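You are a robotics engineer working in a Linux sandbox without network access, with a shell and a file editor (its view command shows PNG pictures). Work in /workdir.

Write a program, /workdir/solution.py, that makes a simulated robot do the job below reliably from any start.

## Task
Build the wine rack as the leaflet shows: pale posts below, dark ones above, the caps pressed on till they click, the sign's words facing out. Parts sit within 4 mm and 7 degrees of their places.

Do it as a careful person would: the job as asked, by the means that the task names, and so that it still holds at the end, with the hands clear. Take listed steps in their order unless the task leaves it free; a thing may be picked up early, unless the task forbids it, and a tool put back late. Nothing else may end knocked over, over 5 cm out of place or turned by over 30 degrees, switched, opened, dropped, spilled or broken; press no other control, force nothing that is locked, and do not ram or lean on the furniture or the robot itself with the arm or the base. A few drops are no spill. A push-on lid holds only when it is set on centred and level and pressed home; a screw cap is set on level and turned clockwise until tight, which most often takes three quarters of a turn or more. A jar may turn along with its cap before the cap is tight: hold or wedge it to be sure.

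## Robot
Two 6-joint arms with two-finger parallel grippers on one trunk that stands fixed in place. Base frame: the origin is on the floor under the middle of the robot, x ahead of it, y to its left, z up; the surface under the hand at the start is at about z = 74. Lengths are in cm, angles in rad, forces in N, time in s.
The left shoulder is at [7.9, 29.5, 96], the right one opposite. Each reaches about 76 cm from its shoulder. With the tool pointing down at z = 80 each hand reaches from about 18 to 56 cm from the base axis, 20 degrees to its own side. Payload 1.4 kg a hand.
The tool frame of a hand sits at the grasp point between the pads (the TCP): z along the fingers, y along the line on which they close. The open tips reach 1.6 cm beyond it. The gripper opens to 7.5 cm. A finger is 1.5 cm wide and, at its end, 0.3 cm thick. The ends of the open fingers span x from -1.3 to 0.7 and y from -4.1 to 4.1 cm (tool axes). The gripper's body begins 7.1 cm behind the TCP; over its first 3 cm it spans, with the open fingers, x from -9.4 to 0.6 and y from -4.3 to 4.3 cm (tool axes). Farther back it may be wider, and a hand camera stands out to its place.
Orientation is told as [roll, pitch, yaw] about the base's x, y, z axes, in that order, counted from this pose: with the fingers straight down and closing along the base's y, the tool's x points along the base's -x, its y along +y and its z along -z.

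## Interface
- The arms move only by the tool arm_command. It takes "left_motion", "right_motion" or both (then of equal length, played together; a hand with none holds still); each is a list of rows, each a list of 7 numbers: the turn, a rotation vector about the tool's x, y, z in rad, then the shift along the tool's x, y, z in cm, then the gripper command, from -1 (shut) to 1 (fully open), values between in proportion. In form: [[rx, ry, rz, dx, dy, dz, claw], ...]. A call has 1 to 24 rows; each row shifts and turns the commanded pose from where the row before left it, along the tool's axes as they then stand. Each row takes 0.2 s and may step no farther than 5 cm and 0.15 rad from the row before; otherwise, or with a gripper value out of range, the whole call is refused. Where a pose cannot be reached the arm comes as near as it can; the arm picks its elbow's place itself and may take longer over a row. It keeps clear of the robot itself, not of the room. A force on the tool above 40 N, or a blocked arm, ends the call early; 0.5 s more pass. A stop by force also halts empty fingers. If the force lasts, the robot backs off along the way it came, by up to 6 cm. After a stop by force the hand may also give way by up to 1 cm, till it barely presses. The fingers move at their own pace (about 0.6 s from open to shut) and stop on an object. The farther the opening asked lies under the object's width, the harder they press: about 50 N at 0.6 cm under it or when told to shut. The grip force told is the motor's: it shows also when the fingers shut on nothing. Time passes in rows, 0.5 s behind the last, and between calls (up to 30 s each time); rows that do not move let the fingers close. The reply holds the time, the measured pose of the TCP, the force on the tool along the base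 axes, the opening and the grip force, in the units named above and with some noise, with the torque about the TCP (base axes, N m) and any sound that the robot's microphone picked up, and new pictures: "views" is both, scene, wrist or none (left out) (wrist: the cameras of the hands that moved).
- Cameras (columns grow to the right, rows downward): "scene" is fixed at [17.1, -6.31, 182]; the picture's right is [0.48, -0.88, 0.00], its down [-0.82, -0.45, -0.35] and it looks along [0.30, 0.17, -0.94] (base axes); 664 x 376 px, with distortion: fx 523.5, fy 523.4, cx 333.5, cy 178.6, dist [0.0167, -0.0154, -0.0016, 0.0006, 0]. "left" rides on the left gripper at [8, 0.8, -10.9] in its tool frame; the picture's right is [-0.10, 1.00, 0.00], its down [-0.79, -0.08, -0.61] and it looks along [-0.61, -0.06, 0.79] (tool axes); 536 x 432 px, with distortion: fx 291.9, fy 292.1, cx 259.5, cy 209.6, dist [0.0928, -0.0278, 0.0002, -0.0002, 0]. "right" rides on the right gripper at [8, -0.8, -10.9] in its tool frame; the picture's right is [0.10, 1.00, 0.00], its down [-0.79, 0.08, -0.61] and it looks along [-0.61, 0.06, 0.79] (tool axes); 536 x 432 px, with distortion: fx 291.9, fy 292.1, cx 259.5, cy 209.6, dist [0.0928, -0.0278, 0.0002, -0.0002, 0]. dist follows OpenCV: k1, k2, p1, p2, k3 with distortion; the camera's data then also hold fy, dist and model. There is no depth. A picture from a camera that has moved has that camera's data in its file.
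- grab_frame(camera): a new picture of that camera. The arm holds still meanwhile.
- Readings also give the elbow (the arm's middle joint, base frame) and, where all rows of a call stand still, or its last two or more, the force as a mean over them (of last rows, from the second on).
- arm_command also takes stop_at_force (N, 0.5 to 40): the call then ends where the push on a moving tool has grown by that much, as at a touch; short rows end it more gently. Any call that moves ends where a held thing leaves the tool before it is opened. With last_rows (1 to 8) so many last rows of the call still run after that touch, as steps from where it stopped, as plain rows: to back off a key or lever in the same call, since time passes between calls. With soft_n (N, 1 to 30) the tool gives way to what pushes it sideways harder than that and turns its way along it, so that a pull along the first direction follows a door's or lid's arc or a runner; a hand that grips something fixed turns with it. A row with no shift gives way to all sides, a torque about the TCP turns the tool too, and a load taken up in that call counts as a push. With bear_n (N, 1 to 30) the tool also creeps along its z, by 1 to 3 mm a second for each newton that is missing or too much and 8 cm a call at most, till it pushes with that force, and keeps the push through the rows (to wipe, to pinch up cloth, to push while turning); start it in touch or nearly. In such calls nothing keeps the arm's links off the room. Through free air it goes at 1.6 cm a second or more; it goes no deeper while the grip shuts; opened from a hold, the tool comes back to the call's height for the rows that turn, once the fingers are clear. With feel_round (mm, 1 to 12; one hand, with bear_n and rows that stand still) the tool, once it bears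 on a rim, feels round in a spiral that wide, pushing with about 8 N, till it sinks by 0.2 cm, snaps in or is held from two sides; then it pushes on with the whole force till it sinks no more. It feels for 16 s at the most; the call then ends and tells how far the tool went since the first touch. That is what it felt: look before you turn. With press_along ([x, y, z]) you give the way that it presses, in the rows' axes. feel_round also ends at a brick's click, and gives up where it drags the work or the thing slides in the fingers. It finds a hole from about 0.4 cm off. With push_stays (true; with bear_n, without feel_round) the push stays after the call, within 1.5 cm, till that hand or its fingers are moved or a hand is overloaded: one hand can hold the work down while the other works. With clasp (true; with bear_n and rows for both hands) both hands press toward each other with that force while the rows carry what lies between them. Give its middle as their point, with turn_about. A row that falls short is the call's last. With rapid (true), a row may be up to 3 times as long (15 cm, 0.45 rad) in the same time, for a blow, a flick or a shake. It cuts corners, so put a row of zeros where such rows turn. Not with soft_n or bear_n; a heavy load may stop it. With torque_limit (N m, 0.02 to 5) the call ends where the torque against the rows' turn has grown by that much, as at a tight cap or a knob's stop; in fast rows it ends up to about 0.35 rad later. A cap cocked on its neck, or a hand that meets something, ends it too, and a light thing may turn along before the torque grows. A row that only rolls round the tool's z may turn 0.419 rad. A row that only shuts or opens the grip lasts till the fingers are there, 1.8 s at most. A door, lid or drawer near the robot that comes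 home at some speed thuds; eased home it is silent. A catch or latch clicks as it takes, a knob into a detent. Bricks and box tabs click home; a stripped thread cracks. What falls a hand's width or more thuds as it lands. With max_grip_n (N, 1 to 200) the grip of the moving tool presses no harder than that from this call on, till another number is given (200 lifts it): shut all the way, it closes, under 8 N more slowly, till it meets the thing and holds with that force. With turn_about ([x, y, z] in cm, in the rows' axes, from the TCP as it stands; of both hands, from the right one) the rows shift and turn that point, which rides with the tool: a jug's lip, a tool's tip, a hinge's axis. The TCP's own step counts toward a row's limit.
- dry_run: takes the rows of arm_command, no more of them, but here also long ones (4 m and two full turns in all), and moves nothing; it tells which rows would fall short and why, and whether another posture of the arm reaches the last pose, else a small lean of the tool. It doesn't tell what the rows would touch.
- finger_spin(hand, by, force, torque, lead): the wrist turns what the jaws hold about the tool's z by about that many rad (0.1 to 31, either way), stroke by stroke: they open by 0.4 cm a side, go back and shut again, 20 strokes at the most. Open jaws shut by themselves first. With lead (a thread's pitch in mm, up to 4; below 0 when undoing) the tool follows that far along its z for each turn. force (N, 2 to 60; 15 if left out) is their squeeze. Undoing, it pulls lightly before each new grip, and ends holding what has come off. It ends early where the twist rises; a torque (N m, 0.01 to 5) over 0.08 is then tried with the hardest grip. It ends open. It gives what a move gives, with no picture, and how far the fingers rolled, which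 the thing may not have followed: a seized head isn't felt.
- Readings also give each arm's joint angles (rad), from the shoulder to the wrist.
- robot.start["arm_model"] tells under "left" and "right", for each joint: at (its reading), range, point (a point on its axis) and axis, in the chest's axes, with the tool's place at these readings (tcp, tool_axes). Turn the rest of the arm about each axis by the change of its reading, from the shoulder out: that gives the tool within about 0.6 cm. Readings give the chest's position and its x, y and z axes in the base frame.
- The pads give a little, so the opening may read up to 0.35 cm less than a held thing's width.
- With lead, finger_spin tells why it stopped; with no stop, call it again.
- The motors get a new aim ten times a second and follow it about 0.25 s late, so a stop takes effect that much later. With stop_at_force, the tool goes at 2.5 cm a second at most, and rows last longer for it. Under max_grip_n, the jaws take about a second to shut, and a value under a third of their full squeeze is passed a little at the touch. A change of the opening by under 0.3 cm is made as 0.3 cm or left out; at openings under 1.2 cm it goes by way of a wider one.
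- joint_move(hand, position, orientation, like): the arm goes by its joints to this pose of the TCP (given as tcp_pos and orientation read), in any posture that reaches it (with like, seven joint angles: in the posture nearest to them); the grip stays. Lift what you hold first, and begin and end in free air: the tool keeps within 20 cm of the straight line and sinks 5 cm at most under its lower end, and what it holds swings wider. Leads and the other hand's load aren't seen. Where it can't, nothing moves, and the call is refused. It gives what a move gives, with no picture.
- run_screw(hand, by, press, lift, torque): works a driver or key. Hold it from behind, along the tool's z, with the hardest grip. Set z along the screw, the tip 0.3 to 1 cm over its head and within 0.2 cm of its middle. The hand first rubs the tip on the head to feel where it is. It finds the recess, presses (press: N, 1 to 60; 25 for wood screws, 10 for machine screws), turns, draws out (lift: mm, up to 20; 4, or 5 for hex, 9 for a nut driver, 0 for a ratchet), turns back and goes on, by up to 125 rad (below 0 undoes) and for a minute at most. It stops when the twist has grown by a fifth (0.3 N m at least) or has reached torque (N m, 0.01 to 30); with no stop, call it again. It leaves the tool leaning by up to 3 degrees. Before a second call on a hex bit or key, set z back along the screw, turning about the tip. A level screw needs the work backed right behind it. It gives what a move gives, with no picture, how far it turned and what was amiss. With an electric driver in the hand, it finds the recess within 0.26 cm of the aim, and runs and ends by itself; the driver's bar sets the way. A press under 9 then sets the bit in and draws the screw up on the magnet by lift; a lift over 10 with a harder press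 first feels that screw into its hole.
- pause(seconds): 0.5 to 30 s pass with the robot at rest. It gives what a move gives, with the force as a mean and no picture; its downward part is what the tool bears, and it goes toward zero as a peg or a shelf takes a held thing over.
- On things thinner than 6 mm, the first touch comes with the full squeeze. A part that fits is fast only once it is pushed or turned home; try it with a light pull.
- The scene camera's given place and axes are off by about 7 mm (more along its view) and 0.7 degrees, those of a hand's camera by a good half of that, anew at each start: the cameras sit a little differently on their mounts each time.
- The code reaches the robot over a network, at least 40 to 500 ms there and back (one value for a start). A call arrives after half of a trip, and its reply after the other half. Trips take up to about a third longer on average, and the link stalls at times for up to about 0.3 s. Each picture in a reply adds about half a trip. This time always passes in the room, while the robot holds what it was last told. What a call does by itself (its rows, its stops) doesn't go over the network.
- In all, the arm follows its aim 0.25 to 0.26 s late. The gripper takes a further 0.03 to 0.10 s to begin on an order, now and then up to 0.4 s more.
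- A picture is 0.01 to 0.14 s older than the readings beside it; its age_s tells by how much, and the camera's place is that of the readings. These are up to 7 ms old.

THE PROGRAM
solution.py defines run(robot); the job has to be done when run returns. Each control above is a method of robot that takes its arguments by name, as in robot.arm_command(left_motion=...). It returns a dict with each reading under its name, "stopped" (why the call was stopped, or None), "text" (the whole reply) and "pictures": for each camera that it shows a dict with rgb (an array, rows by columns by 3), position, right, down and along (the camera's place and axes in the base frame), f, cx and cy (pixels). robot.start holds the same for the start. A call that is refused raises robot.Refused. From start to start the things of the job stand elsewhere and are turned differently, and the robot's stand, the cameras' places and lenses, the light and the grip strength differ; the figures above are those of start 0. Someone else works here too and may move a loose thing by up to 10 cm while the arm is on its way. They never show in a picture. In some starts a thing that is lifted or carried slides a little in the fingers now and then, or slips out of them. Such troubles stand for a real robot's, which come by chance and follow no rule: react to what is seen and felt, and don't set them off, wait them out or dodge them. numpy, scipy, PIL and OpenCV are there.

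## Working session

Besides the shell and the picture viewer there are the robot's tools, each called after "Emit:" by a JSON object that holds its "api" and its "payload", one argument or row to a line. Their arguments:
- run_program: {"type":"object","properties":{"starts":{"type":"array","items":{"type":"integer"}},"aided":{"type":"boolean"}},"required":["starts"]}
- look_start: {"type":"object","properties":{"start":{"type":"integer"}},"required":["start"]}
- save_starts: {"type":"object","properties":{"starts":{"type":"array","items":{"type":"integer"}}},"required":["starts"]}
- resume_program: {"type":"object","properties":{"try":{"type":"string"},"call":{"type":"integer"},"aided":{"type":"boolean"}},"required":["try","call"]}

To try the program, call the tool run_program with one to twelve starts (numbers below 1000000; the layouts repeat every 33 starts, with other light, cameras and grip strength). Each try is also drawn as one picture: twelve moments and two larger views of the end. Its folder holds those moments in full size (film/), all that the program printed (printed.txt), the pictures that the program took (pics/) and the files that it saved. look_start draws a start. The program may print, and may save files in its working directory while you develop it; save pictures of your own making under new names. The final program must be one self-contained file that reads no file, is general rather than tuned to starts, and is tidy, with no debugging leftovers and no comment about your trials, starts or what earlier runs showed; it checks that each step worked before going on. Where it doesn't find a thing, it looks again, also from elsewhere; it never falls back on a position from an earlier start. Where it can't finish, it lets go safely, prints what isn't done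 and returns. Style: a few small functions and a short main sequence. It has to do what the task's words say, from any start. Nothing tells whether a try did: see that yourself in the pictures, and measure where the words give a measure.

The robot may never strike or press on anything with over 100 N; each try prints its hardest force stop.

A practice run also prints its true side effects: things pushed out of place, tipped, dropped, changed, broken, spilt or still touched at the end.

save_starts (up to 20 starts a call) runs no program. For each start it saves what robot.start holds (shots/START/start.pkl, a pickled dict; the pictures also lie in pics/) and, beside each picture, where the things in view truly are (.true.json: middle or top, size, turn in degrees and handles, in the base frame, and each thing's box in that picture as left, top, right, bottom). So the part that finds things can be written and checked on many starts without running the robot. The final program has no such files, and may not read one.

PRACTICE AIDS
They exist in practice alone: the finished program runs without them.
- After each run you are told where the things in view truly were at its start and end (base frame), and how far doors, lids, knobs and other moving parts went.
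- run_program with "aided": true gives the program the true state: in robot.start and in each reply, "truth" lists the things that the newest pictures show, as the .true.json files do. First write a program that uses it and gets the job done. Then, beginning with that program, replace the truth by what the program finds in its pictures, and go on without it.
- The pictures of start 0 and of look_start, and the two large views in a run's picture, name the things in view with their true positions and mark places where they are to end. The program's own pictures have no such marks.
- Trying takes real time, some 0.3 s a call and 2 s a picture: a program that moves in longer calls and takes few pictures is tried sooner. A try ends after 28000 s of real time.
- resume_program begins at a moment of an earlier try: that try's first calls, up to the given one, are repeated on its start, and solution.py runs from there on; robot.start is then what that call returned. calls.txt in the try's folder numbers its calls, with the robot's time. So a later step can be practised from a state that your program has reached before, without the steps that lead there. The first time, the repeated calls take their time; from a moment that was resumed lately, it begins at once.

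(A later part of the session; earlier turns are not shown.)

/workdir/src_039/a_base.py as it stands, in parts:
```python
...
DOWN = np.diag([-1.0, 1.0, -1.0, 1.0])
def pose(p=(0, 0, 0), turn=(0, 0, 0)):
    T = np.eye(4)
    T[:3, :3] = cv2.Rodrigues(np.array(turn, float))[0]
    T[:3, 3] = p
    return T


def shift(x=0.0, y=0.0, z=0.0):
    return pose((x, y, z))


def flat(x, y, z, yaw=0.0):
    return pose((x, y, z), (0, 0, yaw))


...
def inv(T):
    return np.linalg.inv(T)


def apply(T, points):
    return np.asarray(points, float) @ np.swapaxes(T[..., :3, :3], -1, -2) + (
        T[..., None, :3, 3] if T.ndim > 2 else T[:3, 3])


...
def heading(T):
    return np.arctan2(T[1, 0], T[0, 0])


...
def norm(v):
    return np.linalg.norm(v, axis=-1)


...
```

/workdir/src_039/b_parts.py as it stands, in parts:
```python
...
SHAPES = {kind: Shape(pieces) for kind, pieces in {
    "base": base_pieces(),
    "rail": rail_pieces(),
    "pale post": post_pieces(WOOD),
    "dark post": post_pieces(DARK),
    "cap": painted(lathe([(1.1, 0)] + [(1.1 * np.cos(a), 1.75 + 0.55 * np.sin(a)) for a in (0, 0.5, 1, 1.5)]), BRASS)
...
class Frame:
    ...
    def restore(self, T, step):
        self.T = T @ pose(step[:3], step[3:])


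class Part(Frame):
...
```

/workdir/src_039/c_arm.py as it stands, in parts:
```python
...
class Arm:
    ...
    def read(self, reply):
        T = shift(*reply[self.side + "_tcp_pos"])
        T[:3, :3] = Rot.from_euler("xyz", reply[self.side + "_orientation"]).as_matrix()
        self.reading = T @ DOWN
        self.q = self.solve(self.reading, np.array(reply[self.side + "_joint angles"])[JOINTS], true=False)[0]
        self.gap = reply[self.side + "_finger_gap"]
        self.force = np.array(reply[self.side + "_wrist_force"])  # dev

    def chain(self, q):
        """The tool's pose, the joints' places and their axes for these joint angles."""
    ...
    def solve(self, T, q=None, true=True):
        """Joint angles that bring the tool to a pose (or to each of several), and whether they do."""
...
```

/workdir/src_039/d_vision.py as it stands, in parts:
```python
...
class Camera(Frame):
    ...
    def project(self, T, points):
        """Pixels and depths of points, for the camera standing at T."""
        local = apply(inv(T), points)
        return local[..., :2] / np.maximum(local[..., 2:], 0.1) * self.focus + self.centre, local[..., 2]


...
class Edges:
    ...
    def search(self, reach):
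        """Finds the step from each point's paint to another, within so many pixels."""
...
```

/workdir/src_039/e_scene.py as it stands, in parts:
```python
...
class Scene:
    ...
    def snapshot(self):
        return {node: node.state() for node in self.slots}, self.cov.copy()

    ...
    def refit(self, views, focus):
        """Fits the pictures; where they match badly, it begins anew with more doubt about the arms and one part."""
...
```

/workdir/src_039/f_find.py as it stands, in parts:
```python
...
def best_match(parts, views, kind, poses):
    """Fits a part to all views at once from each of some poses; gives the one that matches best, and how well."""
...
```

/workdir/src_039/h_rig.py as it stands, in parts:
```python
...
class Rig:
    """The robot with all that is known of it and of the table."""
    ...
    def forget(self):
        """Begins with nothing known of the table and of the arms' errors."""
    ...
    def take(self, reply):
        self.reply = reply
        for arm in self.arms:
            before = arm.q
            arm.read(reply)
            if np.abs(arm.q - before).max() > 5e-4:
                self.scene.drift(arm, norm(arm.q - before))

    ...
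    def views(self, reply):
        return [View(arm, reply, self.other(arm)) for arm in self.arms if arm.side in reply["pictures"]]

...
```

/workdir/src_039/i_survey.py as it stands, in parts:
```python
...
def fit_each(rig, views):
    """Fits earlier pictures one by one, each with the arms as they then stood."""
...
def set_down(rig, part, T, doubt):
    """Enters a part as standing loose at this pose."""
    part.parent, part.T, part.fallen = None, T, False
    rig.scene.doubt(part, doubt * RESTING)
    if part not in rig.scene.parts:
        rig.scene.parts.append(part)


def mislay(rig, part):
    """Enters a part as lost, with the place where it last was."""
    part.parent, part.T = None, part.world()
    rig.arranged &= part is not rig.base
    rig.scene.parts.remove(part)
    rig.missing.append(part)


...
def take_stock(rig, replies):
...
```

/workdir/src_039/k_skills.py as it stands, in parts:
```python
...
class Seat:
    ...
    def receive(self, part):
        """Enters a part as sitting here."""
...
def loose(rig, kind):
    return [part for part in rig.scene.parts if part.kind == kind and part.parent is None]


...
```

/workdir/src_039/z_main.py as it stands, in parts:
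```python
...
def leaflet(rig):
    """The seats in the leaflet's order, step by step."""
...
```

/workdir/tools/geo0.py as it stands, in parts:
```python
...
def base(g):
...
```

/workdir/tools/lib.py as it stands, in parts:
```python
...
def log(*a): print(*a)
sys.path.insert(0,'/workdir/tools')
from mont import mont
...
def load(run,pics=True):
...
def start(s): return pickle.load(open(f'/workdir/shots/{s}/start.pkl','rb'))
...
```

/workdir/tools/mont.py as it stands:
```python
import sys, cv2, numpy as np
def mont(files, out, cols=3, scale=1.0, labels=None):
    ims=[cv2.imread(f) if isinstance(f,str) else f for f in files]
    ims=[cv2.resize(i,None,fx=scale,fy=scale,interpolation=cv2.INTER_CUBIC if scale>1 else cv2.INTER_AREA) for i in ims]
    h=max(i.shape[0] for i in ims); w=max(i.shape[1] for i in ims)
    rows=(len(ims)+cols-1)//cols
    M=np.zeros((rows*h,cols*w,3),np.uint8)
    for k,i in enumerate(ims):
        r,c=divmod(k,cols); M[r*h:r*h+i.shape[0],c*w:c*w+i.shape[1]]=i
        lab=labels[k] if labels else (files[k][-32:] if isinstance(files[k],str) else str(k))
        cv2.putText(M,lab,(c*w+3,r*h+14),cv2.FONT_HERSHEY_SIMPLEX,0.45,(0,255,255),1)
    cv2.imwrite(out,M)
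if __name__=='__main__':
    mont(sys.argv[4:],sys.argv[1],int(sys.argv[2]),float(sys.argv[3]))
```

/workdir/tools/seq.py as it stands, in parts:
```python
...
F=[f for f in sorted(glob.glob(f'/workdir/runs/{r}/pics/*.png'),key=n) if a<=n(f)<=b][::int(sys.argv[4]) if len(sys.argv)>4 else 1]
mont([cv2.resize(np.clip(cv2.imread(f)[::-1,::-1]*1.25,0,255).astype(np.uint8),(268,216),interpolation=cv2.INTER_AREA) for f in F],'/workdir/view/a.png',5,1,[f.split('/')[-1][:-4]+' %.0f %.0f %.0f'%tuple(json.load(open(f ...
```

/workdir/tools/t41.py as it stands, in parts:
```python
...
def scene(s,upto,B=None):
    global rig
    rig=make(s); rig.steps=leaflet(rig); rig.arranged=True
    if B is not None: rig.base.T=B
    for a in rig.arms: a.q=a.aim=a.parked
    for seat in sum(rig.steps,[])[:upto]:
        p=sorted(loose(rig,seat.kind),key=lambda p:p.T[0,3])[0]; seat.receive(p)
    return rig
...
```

```bash
cd /workdir; sed -n '/^class View/,/^class [A-U]/p' src/d_vision.py | head -90; sed -n '/^class Camera/,/^class /p' src/*.py | head -40; cat src/i_survey.py | sed -n 1,140p; sed -n '/^LIES/,/^$/p;/^class Traces/,/^def [a-z]/p' src/f_find.py
```

```text
class View:
    """One picture without its distortion, with the chance of each paint and what the arms hide."""

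    def __init__(self, owner, reply, other):
        camera, picture = owner.camera, reply["pictures"][owner.side]
        self.camera, self.reply, self.T = camera, reply, camera.world()
        self.rgb = cv2.remap(picture["rgb"].astype(np.float32), *camera.lens, cv2.INTER_CUBIC,
                             borderMode=cv2.BORDER_REPLICATE).clip(0, 255)
        cell = np.clip((log_colours(self.rgb) - camera.white - LOW) / STEP + 0.5, 0, BINS - 1).astype(int)
        self.paint = PAINTS.take(cell @ [BINS[1] * BINS[2], BINS[2], 1], 1)
        self.blind = camera.outside.astype(np.uint8)
        for arm in (owner, other):
            for piece in gripper_pieces(arm.gap):
                pixels, depth = camera.project(self.T, apply(arm.world(), piece))
                if depth.min() > 1:
                    cv2.fillConvexPoly(self.blind, cv2.convexHull(pixels.astype(np.int32)), 1)
        for point, radius in zip(*other.spheres(other.q, limbs_only=True)):
            pixel, depth = camera.project(self.T, point)
            if depth > radius + 1:
                cv2.circle(self.blind, pixel.astype(int).tolist(), int(1.2 * radius * camera.focus[0] / depth), 1, -1)
        self.blind = self.taken = cv2.dilate(self.blind, np.ones((7, 7)))
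        self.expected = np.full(self.blind.shape, GREY, np.uint8)

    def unexplained(self, paint):
        """For each pixel: 1 where it shows this paint and no known part does, -1 where it is bare of it."""
        known = cv2.dilate((self.expected == paint).astype(np.uint8), np.ones((5, 5))) | self.blind
        pixels, depth = self.camera.project(self.T, TRUNK_POINTS)
        chance = self.paint[paint]
        if paint == BLACK:  # the sign's words count as black, the trunk doesn't
            chance = cv2.morphologyEx(chance, cv2.MORPH_CLOSE, np.ones((11, 11)))
            if (depth > 2).any():
                cv2.fillConvexPoly(known, cv2.convexHull(pixels[depth > 2].astype(np.int32)), 1)
        return chance * (known == 0) - (1 - chance) * (self.taken == 0)

    def outline(self, parts):
        """Points on the parts' outlines that should show as a change of colour."""
        T, size, pieces = self.camera.world(), np.array(self.camera.size), []
        for n, part in enumerate(parts):
            shape, W = part.shape, part.world()
            pixels, depth = self.camera.project(T, apply(W, shape.points))
            low, high = (f.reduceat(np.c_[pixels, depth], shape.ends[:-1]) for f in (np.minimum, np.maximum))
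            away = apply(W, shape.middles) - T[:3, 3]
            shown = (low[:, 2] > 2) & (high[:, :2] > 0).all(1) & (low[:, :2] < size).all(1) & ~part.covered()
            shown &= (shape.facing == 0) | (unit(away) @ W[:3, 2] * shape.facing < -0.3)
            for i in np.flatnonzero(shown):
                span = slice(shape.ends[i], shape.ends[i + 1])
                hull = cv2.convexHull(pixels[span].astype(np.float32), returnPoints=False)[:, 0]
                pieces.append((norm(away[i] * [1, 1, 1.3]) + shape.behind[i], n, shape.paints[i],
                               np.c_[pixels[span], shape.points[span]][np.r_[hull, hull[0]]]))
        if not pieces:
            return None
        distances, owners, paints, rings = zip(*sorted(pieces, key=lambda piece: -piece[0]))
        drawn = np.full(size[::-1], -1, np.int32)
        for i, ring in enumerate(rings):
            cv2.fillConvexPoly(drawn, np.round(ring[:-1, :2] * 16).astype(np.int32), i, 8, 4)
        self.taken = self.blind | (drawn >= np.sum(np.array(distances) > BACKDROP))
        first, along = np.vstack([r[:-1] for r in rings]), np.vstack([np.diff(r, axis=0) for r in rings])
        length = np.clip(norm(along[:, :2]), 1e-6, 400)
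        reached = np.cumsum(length)
        marks = np.arange(1, reached[-1], 4.0)
        edge = np.searchsorted(reached, marks)
        points = first[edge, 2:] + along[edge, 2:] * (1 - (reached[edge] - marks) / length[edge])[:, None]
        normals = unit(along[edge, :2])[:, ::-1] * [1, -1]
        piece = np.repeat(np.arange(len(rings)), [len(r) - 1 for r in rings])[edge]
        owner, paints = np.array(owners)[piece], np.array(paints + (GREY,))
        self.expected, worlds = paints.astype(np.uint8)[drawn], np.array([part.world() for part in parts])
        places = apply(worlds[owner], points[:, None])[:, 0]
        pixels = self.camera.project(T, places)[0]

        def at(image, offset):
            x, y = np.clip(np.round(pixels + offset * normals), 0, size - 1).astype(int).T
            return image[y, x]
        paint, beyond = paints[piece], paints[at(drawn, 2)]
        keep = (at(drawn, -1.5) == piece) & (at(drawn, 2) < piece) & (at(self.blind, 0) == 0)
        keep &= (beyond != paint) & (paints[at(drawn, 3.5)] != paint)
        for base in (part for part in parts if part.kind == "base"):  # the slot hides the sign's foot
            keep &= (paint != BLACK) | (np.abs(apply(inv(base.world()), places) - (0, SLOT, BOARD)) > (4.5, 0.8, 1.3)).any(1)
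        return Edges(self, parts, owner[keep], points[keep], normals[keep], paint[keep])


class Edges:
class Camera(Frame):
    """A hand's camera: its mount on the tool, its lens and its colour cast."""

    def __init__(self, arm, picture):
        axes = np.c_[picture["right"], picture["down"], picture["along"]]
        super().__init__(inv(arm.reading) @ pose(picture["position"], Rot.from_matrix(axes).as_rotvec()), arm)
        self.size = picture["rgb"].shape[1::-1]
        self.focus, self.centre = np.array([picture["f"], picture["fy"]]), np.array([picture["cx"], picture["cy"]])
        K = np.vstack([np.c_[np.diag(self.focus), self.centre], [0, 0, 1]])
        self.lens = cv2.initUndistortRectifyMap(K, np.array(picture["dist"]), None, K, self.size, cv2.CV_32FC1)
        inside = cv2.remap(np.ones(self.size[::-1], np.uint8), *self.lens, cv2.INTER_NEAREST)
        self.outside = cv2.erode(inside, np.ones((5, 5)), borderValue=0) == 0
        self.white = None

    def balance(self, pictures):
        """Takes the table's colour as white: what is bright and has the hue of the grey gripper."""
        samples = []
        for picture in pictures:
            colours = log_colours(picture["rgb"])
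            grey = colours[-60:-10, 180:350].mean((0, 1))
            colours = colours[:200:3, ::3].reshape(-1, 3)
            samples.append(colours[(norm(colours[:, :2] - grey[:2]) < 0.15) & (colours[:, 2] > grey[2] + 0.6)])
        self.white = np.median(np.vstack(samples), 0)

    def fingertip(self, pictures):
        """The pixel of the shut fingers' tip: the top of what stays dark in all pictures."""
        green = [cv2.GaussianBlur(cv2.remap(p["rgb"][..., 1], *self.lens, cv2.INTER_LINEAR), (0, 0), 0.7)
                 for p in pictures]
        dark = cv2.connectedComponents((np.max(green, 0) < 0.7 * np.exp(self.white[2])).astype(np.uint8))[1]
        fingers = dark[:, 200:320] == dark[380, 260]
        top = fingers.any(1).argmax()
        return np.array([200 + np.flatnonzero(fingers[top + 2]).mean(), top - 0.5])

    def project(self, T, points):
        """Pixels and depths of points, for the camera standing at T."""
        local = apply(inv(T), points)
        return local[..., :2] / np.maximum(local[..., 2:], 0.1) * self.focus + self.centre, local[..., 2]


def sample(image, pixels):
# ---------------------------------------------------------------- taking stock

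KIT = {"mat": 1, "rail": 6, "pale post": 4, "dark post": 4, "cap": 4, "stand": 1, "sign": 1}
# Where the left and the right hand look from: x, y, z, yaw and lean in degrees.
TOUR = [((34, 20, 98, -15, 5), (27, -28, 98, 10, -10)), ((38, 16, 98, -60, 15), (40, -32, 98, 0, 20)),
        ((29, 32, 99, -30, -8), (44, -28, 98, 50, 5)), ((30, 46, 98, 0, -5), (28, -6, 98, 15, -8)),
        ((40, 46, 98, 0, 20), (38, -2, 98, 60, 15)), ((42, 38, 98, 75, 10), (40, -14, 98, -45, 10))]


def is_seen(matched, kind, needed=0.33):
    """Whether so much of an outline is enough; a sign is dark and has its words near its edge."""
    return matched > needed * (0.7 if kind == "sign" else 1)


def is_gone(tally, part):
    """Whether a part's place was well in view, and it was not there."""
    return tally.get(part, (0, 0))[0] > 50 and share(tally, part) < 0.2


def fit_each(rig, views):
    """Fits earlier pictures one by one, each with the arms as they then stood."""
    now, tally = rig.reply, {}
    for view in views:
        rig.take(view.reply)
        for part, counts in rig.scene.fit([view]).items():
            tally[part] = tally.get(part, 0) + counts
    rig.take(now)
    return tally


def set_down(rig, part, T, doubt):
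    """Enters a part as standing loose at this pose."""
    part.parent, part.T, part.fallen = None, T, False
    rig.scene.doubt(part, doubt * RESTING)
    if part not in rig.scene.parts:
        rig.scene.parts.append(part)


def mislay(rig, part):
    """Enters a part as lost, with the place where it last was."""
    part.parent, part.T = None, part.world()
    rig.arranged &= part is not rig.base
    rig.scene.parts.remove(part)
    rig.missing.append(part)


def ground(rig, T):
    """The pose set level on the table, or on the mat or the sign's stand if it is over it."""
    under = [{"mat": MAT, "stand": 0.4}[part.kind] for part in rig.scene.parts
             if part.kind in ("mat", "stand") and footprint(T[:2, 3], part.T, LOOKS[part.kind][2:]) > 0]
    return flat(*T[:2, 3], TABLE + sum(under), heading(T))


def fit_base(rig, views):
    """Fits the pictures in which the base matches best first, so that a doubtful one cannot mislead the estimate."""
    waiting = list(views)
    for needed in (0.85, 0.75, 0.6):
        for view in list(waiting):
            before = rig.scene.snapshot()
            expected, hits = fit_each(rig, [view]).get(rig.base, (0, 0))
            if hits > needed * (expected + 10):
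                waiting.remove(view)
            else:
                rig.scene.restore(before)
    return share(fit_each(rig, views), rig.base)


def find_base(rig, views):
    """Finds the base, which way round it lies, and by it the first estimate of the arms' errors."""
    scene, T = rig.scene, next(candidates(views, "base", [], (0, -99, 99)))[1]
    set_down(rig, rig.base, T, 2.0)
    before, trials = scene.snapshot(), []
    for turn in (0, np.pi):
        scene.restore(before)
        rig.base.T = T @ flat(0, 0, 0, turn)
        trials.append((fit_base(rig, views), scene.snapshot()))
    best, state = max(trials, key=lambda trial: trial[0])
    log("base", [round(t[0], 2) for t in trials])  # dev
    scene.restore(state)
    scene.cov *= 4
    fit_each(rig, views)
    return best > 0.5


def places(rig, views, kind, refused):
    """Poses at which a part of this kind may stand, the likeliest first."""
    if kind == "sign":
        for stand in (part for part in rig.scene.parts if part.kind == "stand" and not refused):
            yield stand.T @ shift(z=0.4)
    taken = [part for part in rig.scene.parts if part.kind not in ("mat", "stand") and part.parent is None]
    for score, T in candidates(views, kind, taken + refused, rig.edges):
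        if score < 0.22:
            return
        yield T if kind == "mat" else ground(rig, T)


def find_missing(rig, views):
    """Looks in these pictures for the parts whose places are not known: first for all at once, then one by one."""
    refused = {kind: [] for kind in KIT}
    for attempt in range(7):
        tried = []
        for kind in KIT:
            wanted = [part for part in rig.missing if part.kind == kind][:1 if attempt else None]
            for part, T in zip(wanted, places(rig, views, kind, refused[kind])):
                set_down(rig, part, T, 0.5)
                rig.scene.loosen(part, [1.5 * (kind == "rail"), 0, 0, 0, 0, 0])
                tried.append(part)
        tally = fit_each(rig, views) if tried else {}
        log("found", [(p.kind, p.T[:2, 3].round(0).tolist(), round(share(tally, p), 2)) for p in tried])  # dev
        for part in tried:
            if is_seen(share(tally, part), part.kind, 0.4):
                rig.missing.remove(part)
            else:
                rig.scene.parts.remove(part)
                refused[part.kind] += [Part(part.kind, part.T)] if attempt else []


def tour(rig):
    """Pictures of the whole table; after trouble they are taken from other places."""
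    replies = []
    rig.set_fingers(0.0, *rig.arms)
    for stop in TOUR:
        for arm, (x, y, z, yaw, lean) in zip(rig.arms, stop + bool(rig.troubles) * rig.chance.uniform(0, 4, (2, 5))):
            rig.move(arm, arm.solve(pointing((x, y, z), *np.radians([yaw, lean])))[0])
        replies.append(rig.shoot(*rig.arms))
    return replies


def take_stock(rig, replies):
    views = []
    for arm in rig.arms:
        pictures = [reply["pictures"][arm.side] for reply in replies]
        arm.camera.balance(pictures)
        rig.scene.measure_mount(arm.camera, arm.camera.fingertip(pictures))
    for reply in replies:
        rig.take(reply)
        views += rig.views(reply)
    if not find_base(rig, views):
        raise Trouble("the base is not to be seen")
    rig.edges = table_edges(views)
LIES = {"rail": [(k * QUARTER, 0, 0) for k in (1, 2, 3)], "sign": [(QUARTER, 0, 0)], "cap": [(0, QUARTER, 0), (0, np.pi, 0)],
        "pale post": [(0, QUARTER, 0)], "dark post": [(0, QUARTER, 0)]}  # the turns by which a kind can come to lie

class Traces:
    """What some views show of a kind's paints that no known part accounts for."""

    def __init__(self, views, kind):
        self.views, self.kind, self.shape = views, kind, SHAPES[kind]
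        paints = set(self.shape.paints) if "post" in kind else {LOOKS[kind][0]}
        self.maps = {paint: [view.unexplained(paint) for view in views] for paint in paints}

    def votes(self, points, paint):
        """From -1 to 1: how much the views agree that there is such paint at these points."""
        total, weight = 0, 1
        for view, image in zip(self.views, self.maps[paint]):
            pixels, depth = view.camera.project(view.T, points)
            vote = sample(image, pixels) * (depth > 5)
            total, weight = total + vote, weight + np.abs(vote)
        return total / weight

    def sightings(self, edges, base):
        """Points on the table or the rack at which a paint shows, with that paint, the likeliest first."""
        plan, heights = PLAN[::2, ::2], np.r_[0.6:6:0.9, 6:29:1.4]
        grid = np.array([np.dstack([plan, np.full(plan.shape[:2], TABLE + height)]) for height in heights])
        x, y, z = np.moveaxis(grid, -1, 0)
        possible = (x > edges[0]) & (y > edges[1]) & (y < edges[2])
        possible &= (z < TABLE + 6) | (footprint(plan, base.T, LOOKS["base"][2:], 3) > 0)
        scores = np.array([[self.votes(plane, paint) for plane in grid] for paint in self.maps])
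        scores = (ndimage.gaussian_filter(scores, (0, 0.5, 0.6, 0.6)) - (z - TABLE) / 300) * possible
        while scores.max() > 0.4:
            paint, *cell = np.unravel_index(scores.argmax(), scores.shape)
            point = grid[tuple(cell)]
            log("sighting", self.kind, point, scores.max())  # dev
            yield point, list(self.maps)[paint]
            scores[..., norm(plan - point[:2]) < 6] = 0

    def poses(self, point, paint, space):
        """For each lie and heading, the pose around a point that fills the traces best and stays out of other things."""
        rng, shape, found = np.random.default_rng(0), self.shape, []
        piece = np.repeat(np.arange(len(shape.paints)), np.diff(shape.ends))
        inner = shape.middles[piece] + 0.85 * (shape.points - shape.middles[piece]) - shape.middle
        marks = {p: rng.permutation(inner[shape.paints[piece] == p])[:60 // len(self.maps)] for p in self.maps}
        cloud, spread = np.vstack(list(marks.values())), 0.6 / np.r_[1, 1, 1, [1.5, 0.75] * norm(inner).max(keepdims=True)]
        for lie, quarter in itertools.product([(0, 0, 0)] + LIES.get(self.kind, []), range(4)):
            guesses = np.c_[np.zeros((600, 3)), rng.normal(0, 0.08, 600), (quarter + rng.random(600)) * QUARTER]
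            for turn in range(11):
                T = np.tile(np.eye(4), (len(guesses), 1, 1))
                T[:, :3, :3] = (Rot.from_euler("yz", guesses[:, 3:]) * Rot.from_rotvec(lie)).as_matrix()
                if not turn:
                    guesses[:, :3] = point - apply(T, rng.choice(marks[paint], (600, 1)))[:, 0] * rng.random((600, 1)) ** 0.3
                T[:, :3, 3] = guesses[:, :3]
                scores = np.mean([self.votes(apply(T, marks[p]), p).mean(1) for p in marks], 0)
                scores += 0.2 * np.minimum(0, space.gaps(apply(T, cloud[::2]), 0.1).min(1))
                best = guesses[np.argsort(-scores)[:20]]
                guesses = np.vstack([best, np.repeat(best, 15, 0) + 0.8 ** turn * rng.normal(0, spread, (300, 5))])
            found.append((scores.max(), T[scores.argmax()] @ shift(*-shape.middle)))
        return sorted(found, key=lambda pair: -pair[0])


def best_match(parts, views, kind, poses):
```

Emit:
{"api": "save_starts", "payload": {
  "starts": [120]
}}

```text
shots/120: start.pkl, pics/000_scene.true.json, pics/000_right.true.json, pics/000_left.true.json
```

```bash
cd /workdir/tools; cat > offline.py <<'EOF'
# replies rebuilt from the pictures of a run without a log
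import sys; sys.path.insert(0,'/workdir/tools')
from lib import *
import lib,types
def opener(run,s):
    S=start(s); rig=Rig(types.SimpleNamespace(start=S)); rig.steps=leaflet(rig); mounts={a.side:a.camera.T.copy() for a in rig.arms}
    def reply(n,gaps=(0,0)):
        r={'pictures':{}}
        for a,gap in zip(rig.arms,gaps):
            f=f'/workdir/runs/{run}/pics/{n:03d}_{a.side}'; q=a.parked; T=a.chain(q)[0]
            if os.path.exists(f+'.json'):
                p=json.load(open(f+'.json')); p['rgb']=cv2.imread(f+'.png')[...,::-1].copy(); r['pictures'][a.side]=p
                T=pose(p['position'],Rot.from_matrix(np.c_[p['right'],p['down'],p['along']]).as_rotvec())@inv(mounts[a.side])
                q,ok=a.solve(T,true=False)
                if not ok:
                    Q,oks=a.solve(np.array([T]*60),np.random.default_rng(0).uniform(*a.range.T,(60,6)),true=False); q=Q[oks][np.argmin(norm(Q[oks]-a.rest))]
            W=T@inv(DOWN)
            r.update({a.side+'_tcp_pos':T[:3,3],a.side+'_orientation':Rot.from_matrix(W[:3,:3]).as_euler('xyz'),a.side+'_joint angles':np.insert(q,2,0),a.side+'_finger_gap':gap,a.side+'_wrist_force':[0,0,0]})
        return r
    return rig,reply
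EOF
cat > t45.py <<'EOF'
from offline import *
lib.snap=lambda *a:None
rig,reply=opener('040_start120',120)
q=lib.log; lib.log=lambda *a:None
rig.forget(); views=take_stock(rig,[reply(n) for n in (4,8,12,16,20,25)]); fit_each(rig,views)
def view(n,g=(0,0)):
    r=reply(n,g); rig.take(r); return rig.views(r)
for p in rig.scene.parts: print(p.kind,p.T[:3,3],round(np.degrees(heading(p.T))))
V=view(230); best=None
for x,y,yaw in itertools.product((40,43),(0,3),(-106,-98,-90)):
    B=rig.scene.snapshot(); set_down(rig,rig.base,flat(x,y,74,np.radians(yaw)),1); t=fit_each(rig,view(118)+view(143)+view(145)); c=(t[rig.base]@(-.5,1),rig.base.T.copy()); best=max(best or c,c,key=lambda c:c[0]); rig.scene.restore(B)
print(best[0],best[1][:3,3],np.degrees(heading(best[1]))); set_down(rig,rig.base,best[1],.3)
sign=loose(rig,'sign')[0]; rig.steps[0][0].receive(sign)
part=min(loose(rig,'rail'),key=lambda p:p.T[0,3]); mislay(rig,part)
rig.robot=None; pickle.dump(rig,open('/tmp/rig120.pkl','wb'))
lib.log=q
for n in (118,120,123,125,128,130,133,135,138,140,143,145,148):
    t=fit_each(rig,view(n)); print(n,[(p.kind[0],*c) for p,c in t.items() if p.kind in('rail','base')])
print([(p.T[:2,3],round(np.degrees(heading(p.T)))) for p in loose(rig,'rail')])
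EOF
OMP_NUM_THREADS=2 python3 t45.py 2>&1 | sed 's/np.int64//g' | cut -c1-220
```

```text
base [47.32 -1.51 73.95] -92
mat [ 48.22 -30.19  74.  ] 89
rail [28.2  35.12 73.99] 84
rail [35.13 37.13 74.  ] 95
rail [41.4 38.4 74. ] 91
rail [46.26 36.13 74.  ] 88
rail [53.07 33.06 74.  ] 96
rail [61.47 32.91 74.  ] 91
pale post [ 48.1  -37.87  74.8 ] 0
pale post [ 48.2  -32.61  74.8 ] 0
pale post [ 48.31 -27.36  74.81] 0
pale post [ 48.42 -22.1   74.81] 0
dark post [ 54.49 -22.26  74.8 ] 0
dark post [ 54.12 -38.01  74.8 ] 0
dark post [ 54.37 -27.5   74.8 ] 0
dark post [ 54.22 -32.75  74.8 ] 0
cap [ 25.64 -15.67  74.  ] 0
cap [30.22  3.6  74.  ] 0
cap [ 28.14 -32.06  74.  ] 0
cap [ 50.34 -47.81  74.  ] 0
stand [ 33.93 -31.75  74.  ] 83
sign [ 34.   -31.79  74.4 ] 85
135.0 [40.08 -0.17 73.99] -91.88065145577978
118 [('b', (65), (50)), ('r', (200), (164)), ('r', (217), (170)), ('r', (178), (168)), ('r', (116), (108))]
120 [('b', (154), (74)), ('r', (38), (11)), ('r', (38), (17)), ('r', (47), (37)), ('r', (59), (47)), ('r', (66), (63))]
123 [('b', (55), (42)), ('r', (114), (69)), ('r', (39), (25)), ('r', (46), (41)), ('r', (65), (60)), ('r', (43), (37))]
125 [('r', (62), (32)), ('r', (36), (8)), ('r', (17), (11)), ('r', (20), (17)), ('r', (17), (16))]
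128 [('b', (75), (60)), ('r', (85), (60)), ('r', (52), (27)), ('r', (53), (40)), ('r', (78), (69)), ('r', (79), (67))]
130 [('b', (119), (107)), ('r', (133), (94)), ('r', (154), (91)), ('r', (118), (93)), ('r', (67), (57)), ('r', (47), (42))]
133 [('r', (105), (87)), ('r', (88), (49)), ('r', (60), (59)), ('r', (13), (12))]
135 [('r', (50), (14)), ('r', (32), (19)), ('r', (47), (36)), ('r', (53), (50)), ('r', (36), (32))]
138 [('b', (84), (72))]
140 []
143 [('b', (126), (123)), ('r', (138), (99)), ('r', (165), (116)), ('r', (132), (102)), ('r', (92), (81)), ('r', (57), (53))]
145 [('b', (122), (118)), ('r', (126), (96)), ('r', (180), (115)), ('r', (149), (120)), ('r', (82), (81)), ('r', (61), (56))]
148 [('b', (47), (31)), ('r', (56), (21)), ('r', (41), (16)), ('r', (33), (22)), ('r', (29), (27)), ('r', (37), (35))]
[(array([35.14, 37.12]), 95), (array([41.41, 38.38]), 91), (array([46.26, 36.11]), 88), (array([53.08, 33.03]), 96), (array([61.48, 32.88]), 91)]
```

```bash
cd /workdir/tools; cat > t46.py <<'EOF'
from offline import *
lib.snap=lambda *a:None
_,reply=opener('040_start120',120); rig=pickle.load(open('/tmp/rig120.pkl','rb'))
N=[118,120,123,125,128,130,133,135,138,140,143,145,148]
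def inspect(rig,points,count):
    out=[]
    for _ in range(count):
        n=N.pop(0); r=reply(n); rig.take(r); v=rig.views(r); rig.scene.refit(v,None); out+=v; print('view',n)
    return out
lib.inspect=inspect
try: search(rig)
except IndexError: print('out of pictures')
pickle.dump(rig,open('/tmp/rig120b.pkl','wb'))
EOF
OMP_NUM_THREADS=2 python3 t46.py 2>&1 | sed 's/np.int64//g' | cut -c1-220
```

```text
view 118
view 120
sighting rail [21.6 41.6 74.6] 0.47674850034713745
view 123
view 125
view 128
   match 19 260 [37.03 45.29 78.58] [0.89 0.45 0.02] [ 0.45 -0.89 -0.06]
   match 17 306 [35.48 45.59 77.54] [0.95 0.32 0.07] [ 0.02  0.15 -0.99]
   match 20 336 [34.86 45.51 78.47] [0.96 0.28 0.07] [-0.03 -0.12  0.99]
EXAMINED rail 0.07196969696969698 [37.03 45.29 78.58] x [0.89 0.45 0.02] z [ 0.45 -0.89 -0.06]
sighting rail [39.2 41.6 78.2] 0.47259849166870116
view 130
view 133
view 135
   match 57 265 [39.93 41.07 77.9 ] [ 0.42  0.91 -0.06] [ 0.9  -0.42 -0.11]
   match 66 238 [39.02 40.88 77.94] [ 0.38  0.92 -0.06] [-0.91  0.36 -0.2 ]
   match 75 309 [39.83 41.62 78.44] [0.4  0.91 0.03] [-0.01 -0.03  1.  ]
   match 49 301 [41.92 47.53 77.82] [-0.39 -0.92  0.01] [-0.92  0.39 -0.02]
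   match 93 273 [39.55 41.08 78.23] [-0.39 -0.92  0.01] [ 0.02 -0.    1.  ]
   match 77 238 [37.11 35.13 77.79] [0.38 0.93 0.03] [ 0.12 -0.02 -0.99]
   match 89 299 [39.72 41.33 78.25] [ 0.39  0.92 -0.01] [ 0.06 -0.02  1.  ]
   match 54 266 [39.89 41.29 78.16] [-0.38 -0.92 -0.06] [-0.    0.07 -1.  ]
   match 44 268 [39.98 41.86 78.13] [-0.38 -0.92  0.07] [ 0.9  -0.38 -0.2 ]
   match 38 257 [40.12 39.47 78.79] [ 0.32  0.95 -0.03] [ 0.95 -0.32  0.05]
   match 38 276 [41.72 47.29 78.2 ] [-0.33 -0.94  0.03] [0.08 0.01 1.  ]
EXAMINED rail 0.3181818181818182 [37.11 35.13 77.79] x [0.38 0.93 0.03] z [ 0.12 -0.02 -0.99]
view 138
view 140
sighting rail [32.  22.4 77.3] 0.7392697110176086
view 143
view 145
view 148
   match 81 247 [37.28 35.67 78.29] [0.39 0.92 0.03] [-0.01 -0.03  1.  ]
   match 54 296 [36.59 33.73 78.38] [-0.39 -0.92 -0.03] [ 0.13 -0.08  0.99]
   match 62 205 [37.25 35.64 77.92] [0.39 0.92 0.02] [ 0.06  0.   -1.  ]
   match 47 229 [36.1  32.92 77.93] [-0.36 -0.93 -0.06] [ 0.07  0.03 -1.  ]
   match 48 245 [36.61 33.12 78.57] [-0.39 -0.91 -0.1 ] [ 0.92 -0.39 -0.02]
   match 60 230 [37.54 35.66 78.26] [0.39 0.92 0.03] [ 0.92 -0.39 -0.  ]
   match 55 239 [36.02 33.15 78.09] [0.37 0.93 0.01] [-0.93  0.37 -0.06]
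   match 62 254 [35.84 32.78 78.03] [-0.42 -0.91 -0.02] [-0.9   0.42 -0.11]
EXAMINED rail 0.2966507177033493 [37.25 35.64 77.92] x [0.39 0.92 0.02] z [ 0.06  0.   -1.  ]
sighting rail [43.2 49.6 78.2] 0.7340795383453369
out of pictures
```

```bash
cd /workdir/tools; cat > t47.py <<'EOF'
from offline import *
lib.snap=lambda *a:None
_,reply=opener('040_start120',120); rig=pickle.load(open('/tmp/rig120b.pkl','rb'))
def view(n):
    r=reply(n); rig.take(r); v=rig.views(r); rig.scene.refit(v,None); return v
V={n:view(n)[0] for n in (123,125,128,130,133,135,143,145,148)}
shape=SHAPES['rail']; T=flat(37.25,35.64,78.2,np.arctan2(.92,.39))@shift(*-shape.middle)
t=time.time()
m,W=best_match(rig.scene.parts,[V[n] for n in (143,145,148,130)],'rail',[T@shift(x,0,1.4)@pose(turn=(a,0,0))@shift(z=-1.4) for x in np.arange(-8.4,5,2.1) for a in (0,np.pi)])
print(m,time.time()-t)
p=Part('rail',W); ims=[]
for n,v in V.items():
    im=np.clip(v.rgb[...,::-1]*1.2,0,255).astype(np.uint8).copy()
    for x,y in v.camera.project(v.T,apply(W,shape.points))[0]: cv2.circle(im,(int(x),int(y)),1,(0,255,0),-1)
    ims.append(im[::-1,::-1].copy())
mont(ims,'/workdir/view/a.png',3,1,[str(n) for n in V])
EOF
OMP_NUM_THREADS=2 python3 t47.py 2>&1 | sed 's/np.int64//g' | cut -c1-220; sed -n 38,60p ../src/b_parts.py
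```

```text
   match 220 430 [33.77 27.6  78.3 ] [ 0.39  0.92 -0.  ] [-0.02  0.01  1.  ]
   match 167 387 [33.48 26.95 78.29] [ 0.39  0.92 -0.  ] [ 0.03 -0.02 -1.  ]
   match 202 448 [34.48 29.32 78.29] [ 0.39  0.92 -0.  ] [-0.04  0.02  1.  ]
   match 157 391 [34.48 29.37 78.26] [ 0.39  0.92 -0.01] [ 0.03 -0.02 -1.  ]
   match 168 442 [35.6  31.95 78.28] [ 0.39  0.92 -0.  ] [-0.04  0.02  1.  ]
   match 147 396 [35.57 31.93 78.18] [ 0.38  0.92 -0.  ] [ 0.04 -0.02 -1.  ]
   match 251 408 [37.13 35.51 78.29] [ 0.39  0.92 -0.  ] [-0.02  0.01  1.  ]
   match 174 372 [36.37 33.86 78.26] [ 0.39  0.92 -0.  ] [ 0.04 -0.02 -1.  ]
   match 344 399 [37.24 35.8  78.32] [ 0.39  0.92 -0.  ] [-0.02  0.01  1.  ]
   match 229 355 [37.19 35.75 78.27] [ 0.39  0.92 -0.  ] [ 0.03 -0.01 -1.  ]
   match 345 399 [37.24 35.81 78.32] [ 0.39  0.92 -0.  ] [-0.02  0.01  1.  ]
   match 230 341 [37.2  35.77 78.28] [ 0.39  0.92 -0.  ] [ 0.03 -0.01 -1.  ]
   match 158 396 [38.32 38.4  78.26] [ 0.39  0.92 -0.  ] [-0.06  0.03  1.  ]
   match 136 334 [38.53 39.03 78.21] [ 0.39  0.92 -0.  ] [ 0.08 -0.04 -1.  ]
0.8560794044665012 5.829401016235352
    for s in (-1, 1):
        pieces += painted(slab(-3.95, 3.95, SLOT + 0.4 * s, SLOT + 0.75 * s, BOARD, RIM, 3)
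                          + slab(3.6 * s, 3.95 * s, SLOT - 0.4, SLOT + 0.4, RIM, RIM), BRASS)
    return pieces


def rail_pieces():
    u, radius = np.linspace(-2.97, 2.97, 7), 3.98
    xs = np.r_[-15.6, -12.4, u - SCALLOP, u, u + SCALLOP, 12.4, 15.6]
    hs = np.r_[RAIL, RAIL, np.tile(RAIL - 1.33 + radius - np.sqrt(radius ** 2 - u ** 2), 3), RAIL, RAIL]
    body = [np.array([(xs[k], y, z) for k in (i, i + 1) for y in (-1.1, 1.1) for z in (0, hs[k])])
            for i in range(len(xs) - 1)]
    return painted(body, WOOD) + painted(lathe([(0.46, RAIL)], -SPAN) + lathe([(0.46, RAIL)], SPAN), HOLE, -0.3)


def post_pieces(paint):
    body = sum((lathe([(1.1, POST * i / 3), (1.1, POST * (i + 1) / 3)]) for i in range(3)), [])
    return painted(body, paint) + dowel(0, 0, POST)


class Shape:
    def __init__(self, pieces):
        points, paints, behind = zip(*pieces)
```

```bash
cd /workdir; sed -n 60,120p dev/wrap.py; grep -n "class Part" -A22 src/*.py | cut -d- -f3-; grep -n "^def shift" -A4 src/a_base.py; grep -n "^def pose" -A8 src/a_base.py; grep -n "seek(" src/*.py
```

```text
class _Pickler(_pickle.Pickler):
    def persistent_id(s, obj):
        if isinstance(obj, Recorder): return ("robot", "")
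        if isinstance(obj, type) and globals().get(obj.__name__) is obj and obj.__module__ == __name__: return ("class", obj.__name__)
        if isinstance(obj, Shape): return ("shape", next(k for k, v in SHAPES.items() if v is obj))


class _Unpickler(_pickle.Unpickler):
    def persistent_load(s, pid):
        return _REC[0] if pid[0] == "robot" else globals()[pid[1]] if pid[0] == "class" else SHAPES[pid[1]]


def checkpoint(rig):
    keep = rig.seen, rig.reply
    rig.seen, rig.reply = [], {k: v for k, v in rig.reply.items() if k != "pictures"}
    with open(f"state{_REC[0].n - 1:04d}.pkl", "wb") as o:
        _Pickler(o).dump(rig)
    rig.seen, rig.reply = keep
    log("checkpoint")


def resumed(path):
    rig = _Unpickler(open(path, "rb")).load()
    _REC[0].n = int(path[-8:-4]) + 1
    return rig


def guarded(f):
    def run(robot):
        try:
            f(robot)
        except Exception:
            log(_tb.format_exc().replace("\n", " | "))
            print("CRASH", _tb.format_exc().splitlines()[-1])
    return run
src/b_parts.py:101:class Part(Frame):
    def __init__(self, kind, T):
        super().__init__(T)
        self.kind, self.shape = kind, SHAPES[kind]
        self.under = []  # the parts that are set on it
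        self.fallen = False  # whether it lies otherwise than it stands
        self.pushed_from = []  # the places from which it has been pushed along the table

    def covered(self):
        """Which of its pieces lie inside or right under the parts that are set on it."""
        hidden = np.zeros(len(self.shape.paints), bool)
        for other in self.under:
            x, y, z = apply(inv(other.world()) @ self.world(), self.shape.middles).T
            low, high = other.shape.points.min(0), other.shape.points.max(0)
            hidden |= (low[0] < x) & (x < high[0]) & (np.abs(y) < 0.5) & (-0.2 < z) & (z < min(high[2], RAIL) - 0.2)
        return hidden
39:def shift(x=0.0, y=0.0, z=0.0):
40-    return pose((x, y, z))
41-
42-
43-def flat(x, y, z, yaw=0.0):
32:def pose(p=(0, 0, 0), turn=(0, 0, 0)):
33-    T = np.eye(4)
34-    T[:3, :3] = cv2.Rodrigues(np.array(turn, float))[0]
35-    T[:3, 3] = p
36-    return T
37-
38-
39-def shift(x=0.0, y=0.0, z=0.0):
40-    return pose((x, y, z))
src/e_scene.py:148:    def seek(self, views, part, tally, offsets):
src/h_rig.py:179:            tally = self.scene.seek(self.seen, self.base, tally, around)
src/h_rig.py:181:            tally = self.scene.seek(self.seen, at, tally, [(-SCALLOP, 0), (SCALLOP, 0)])
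```

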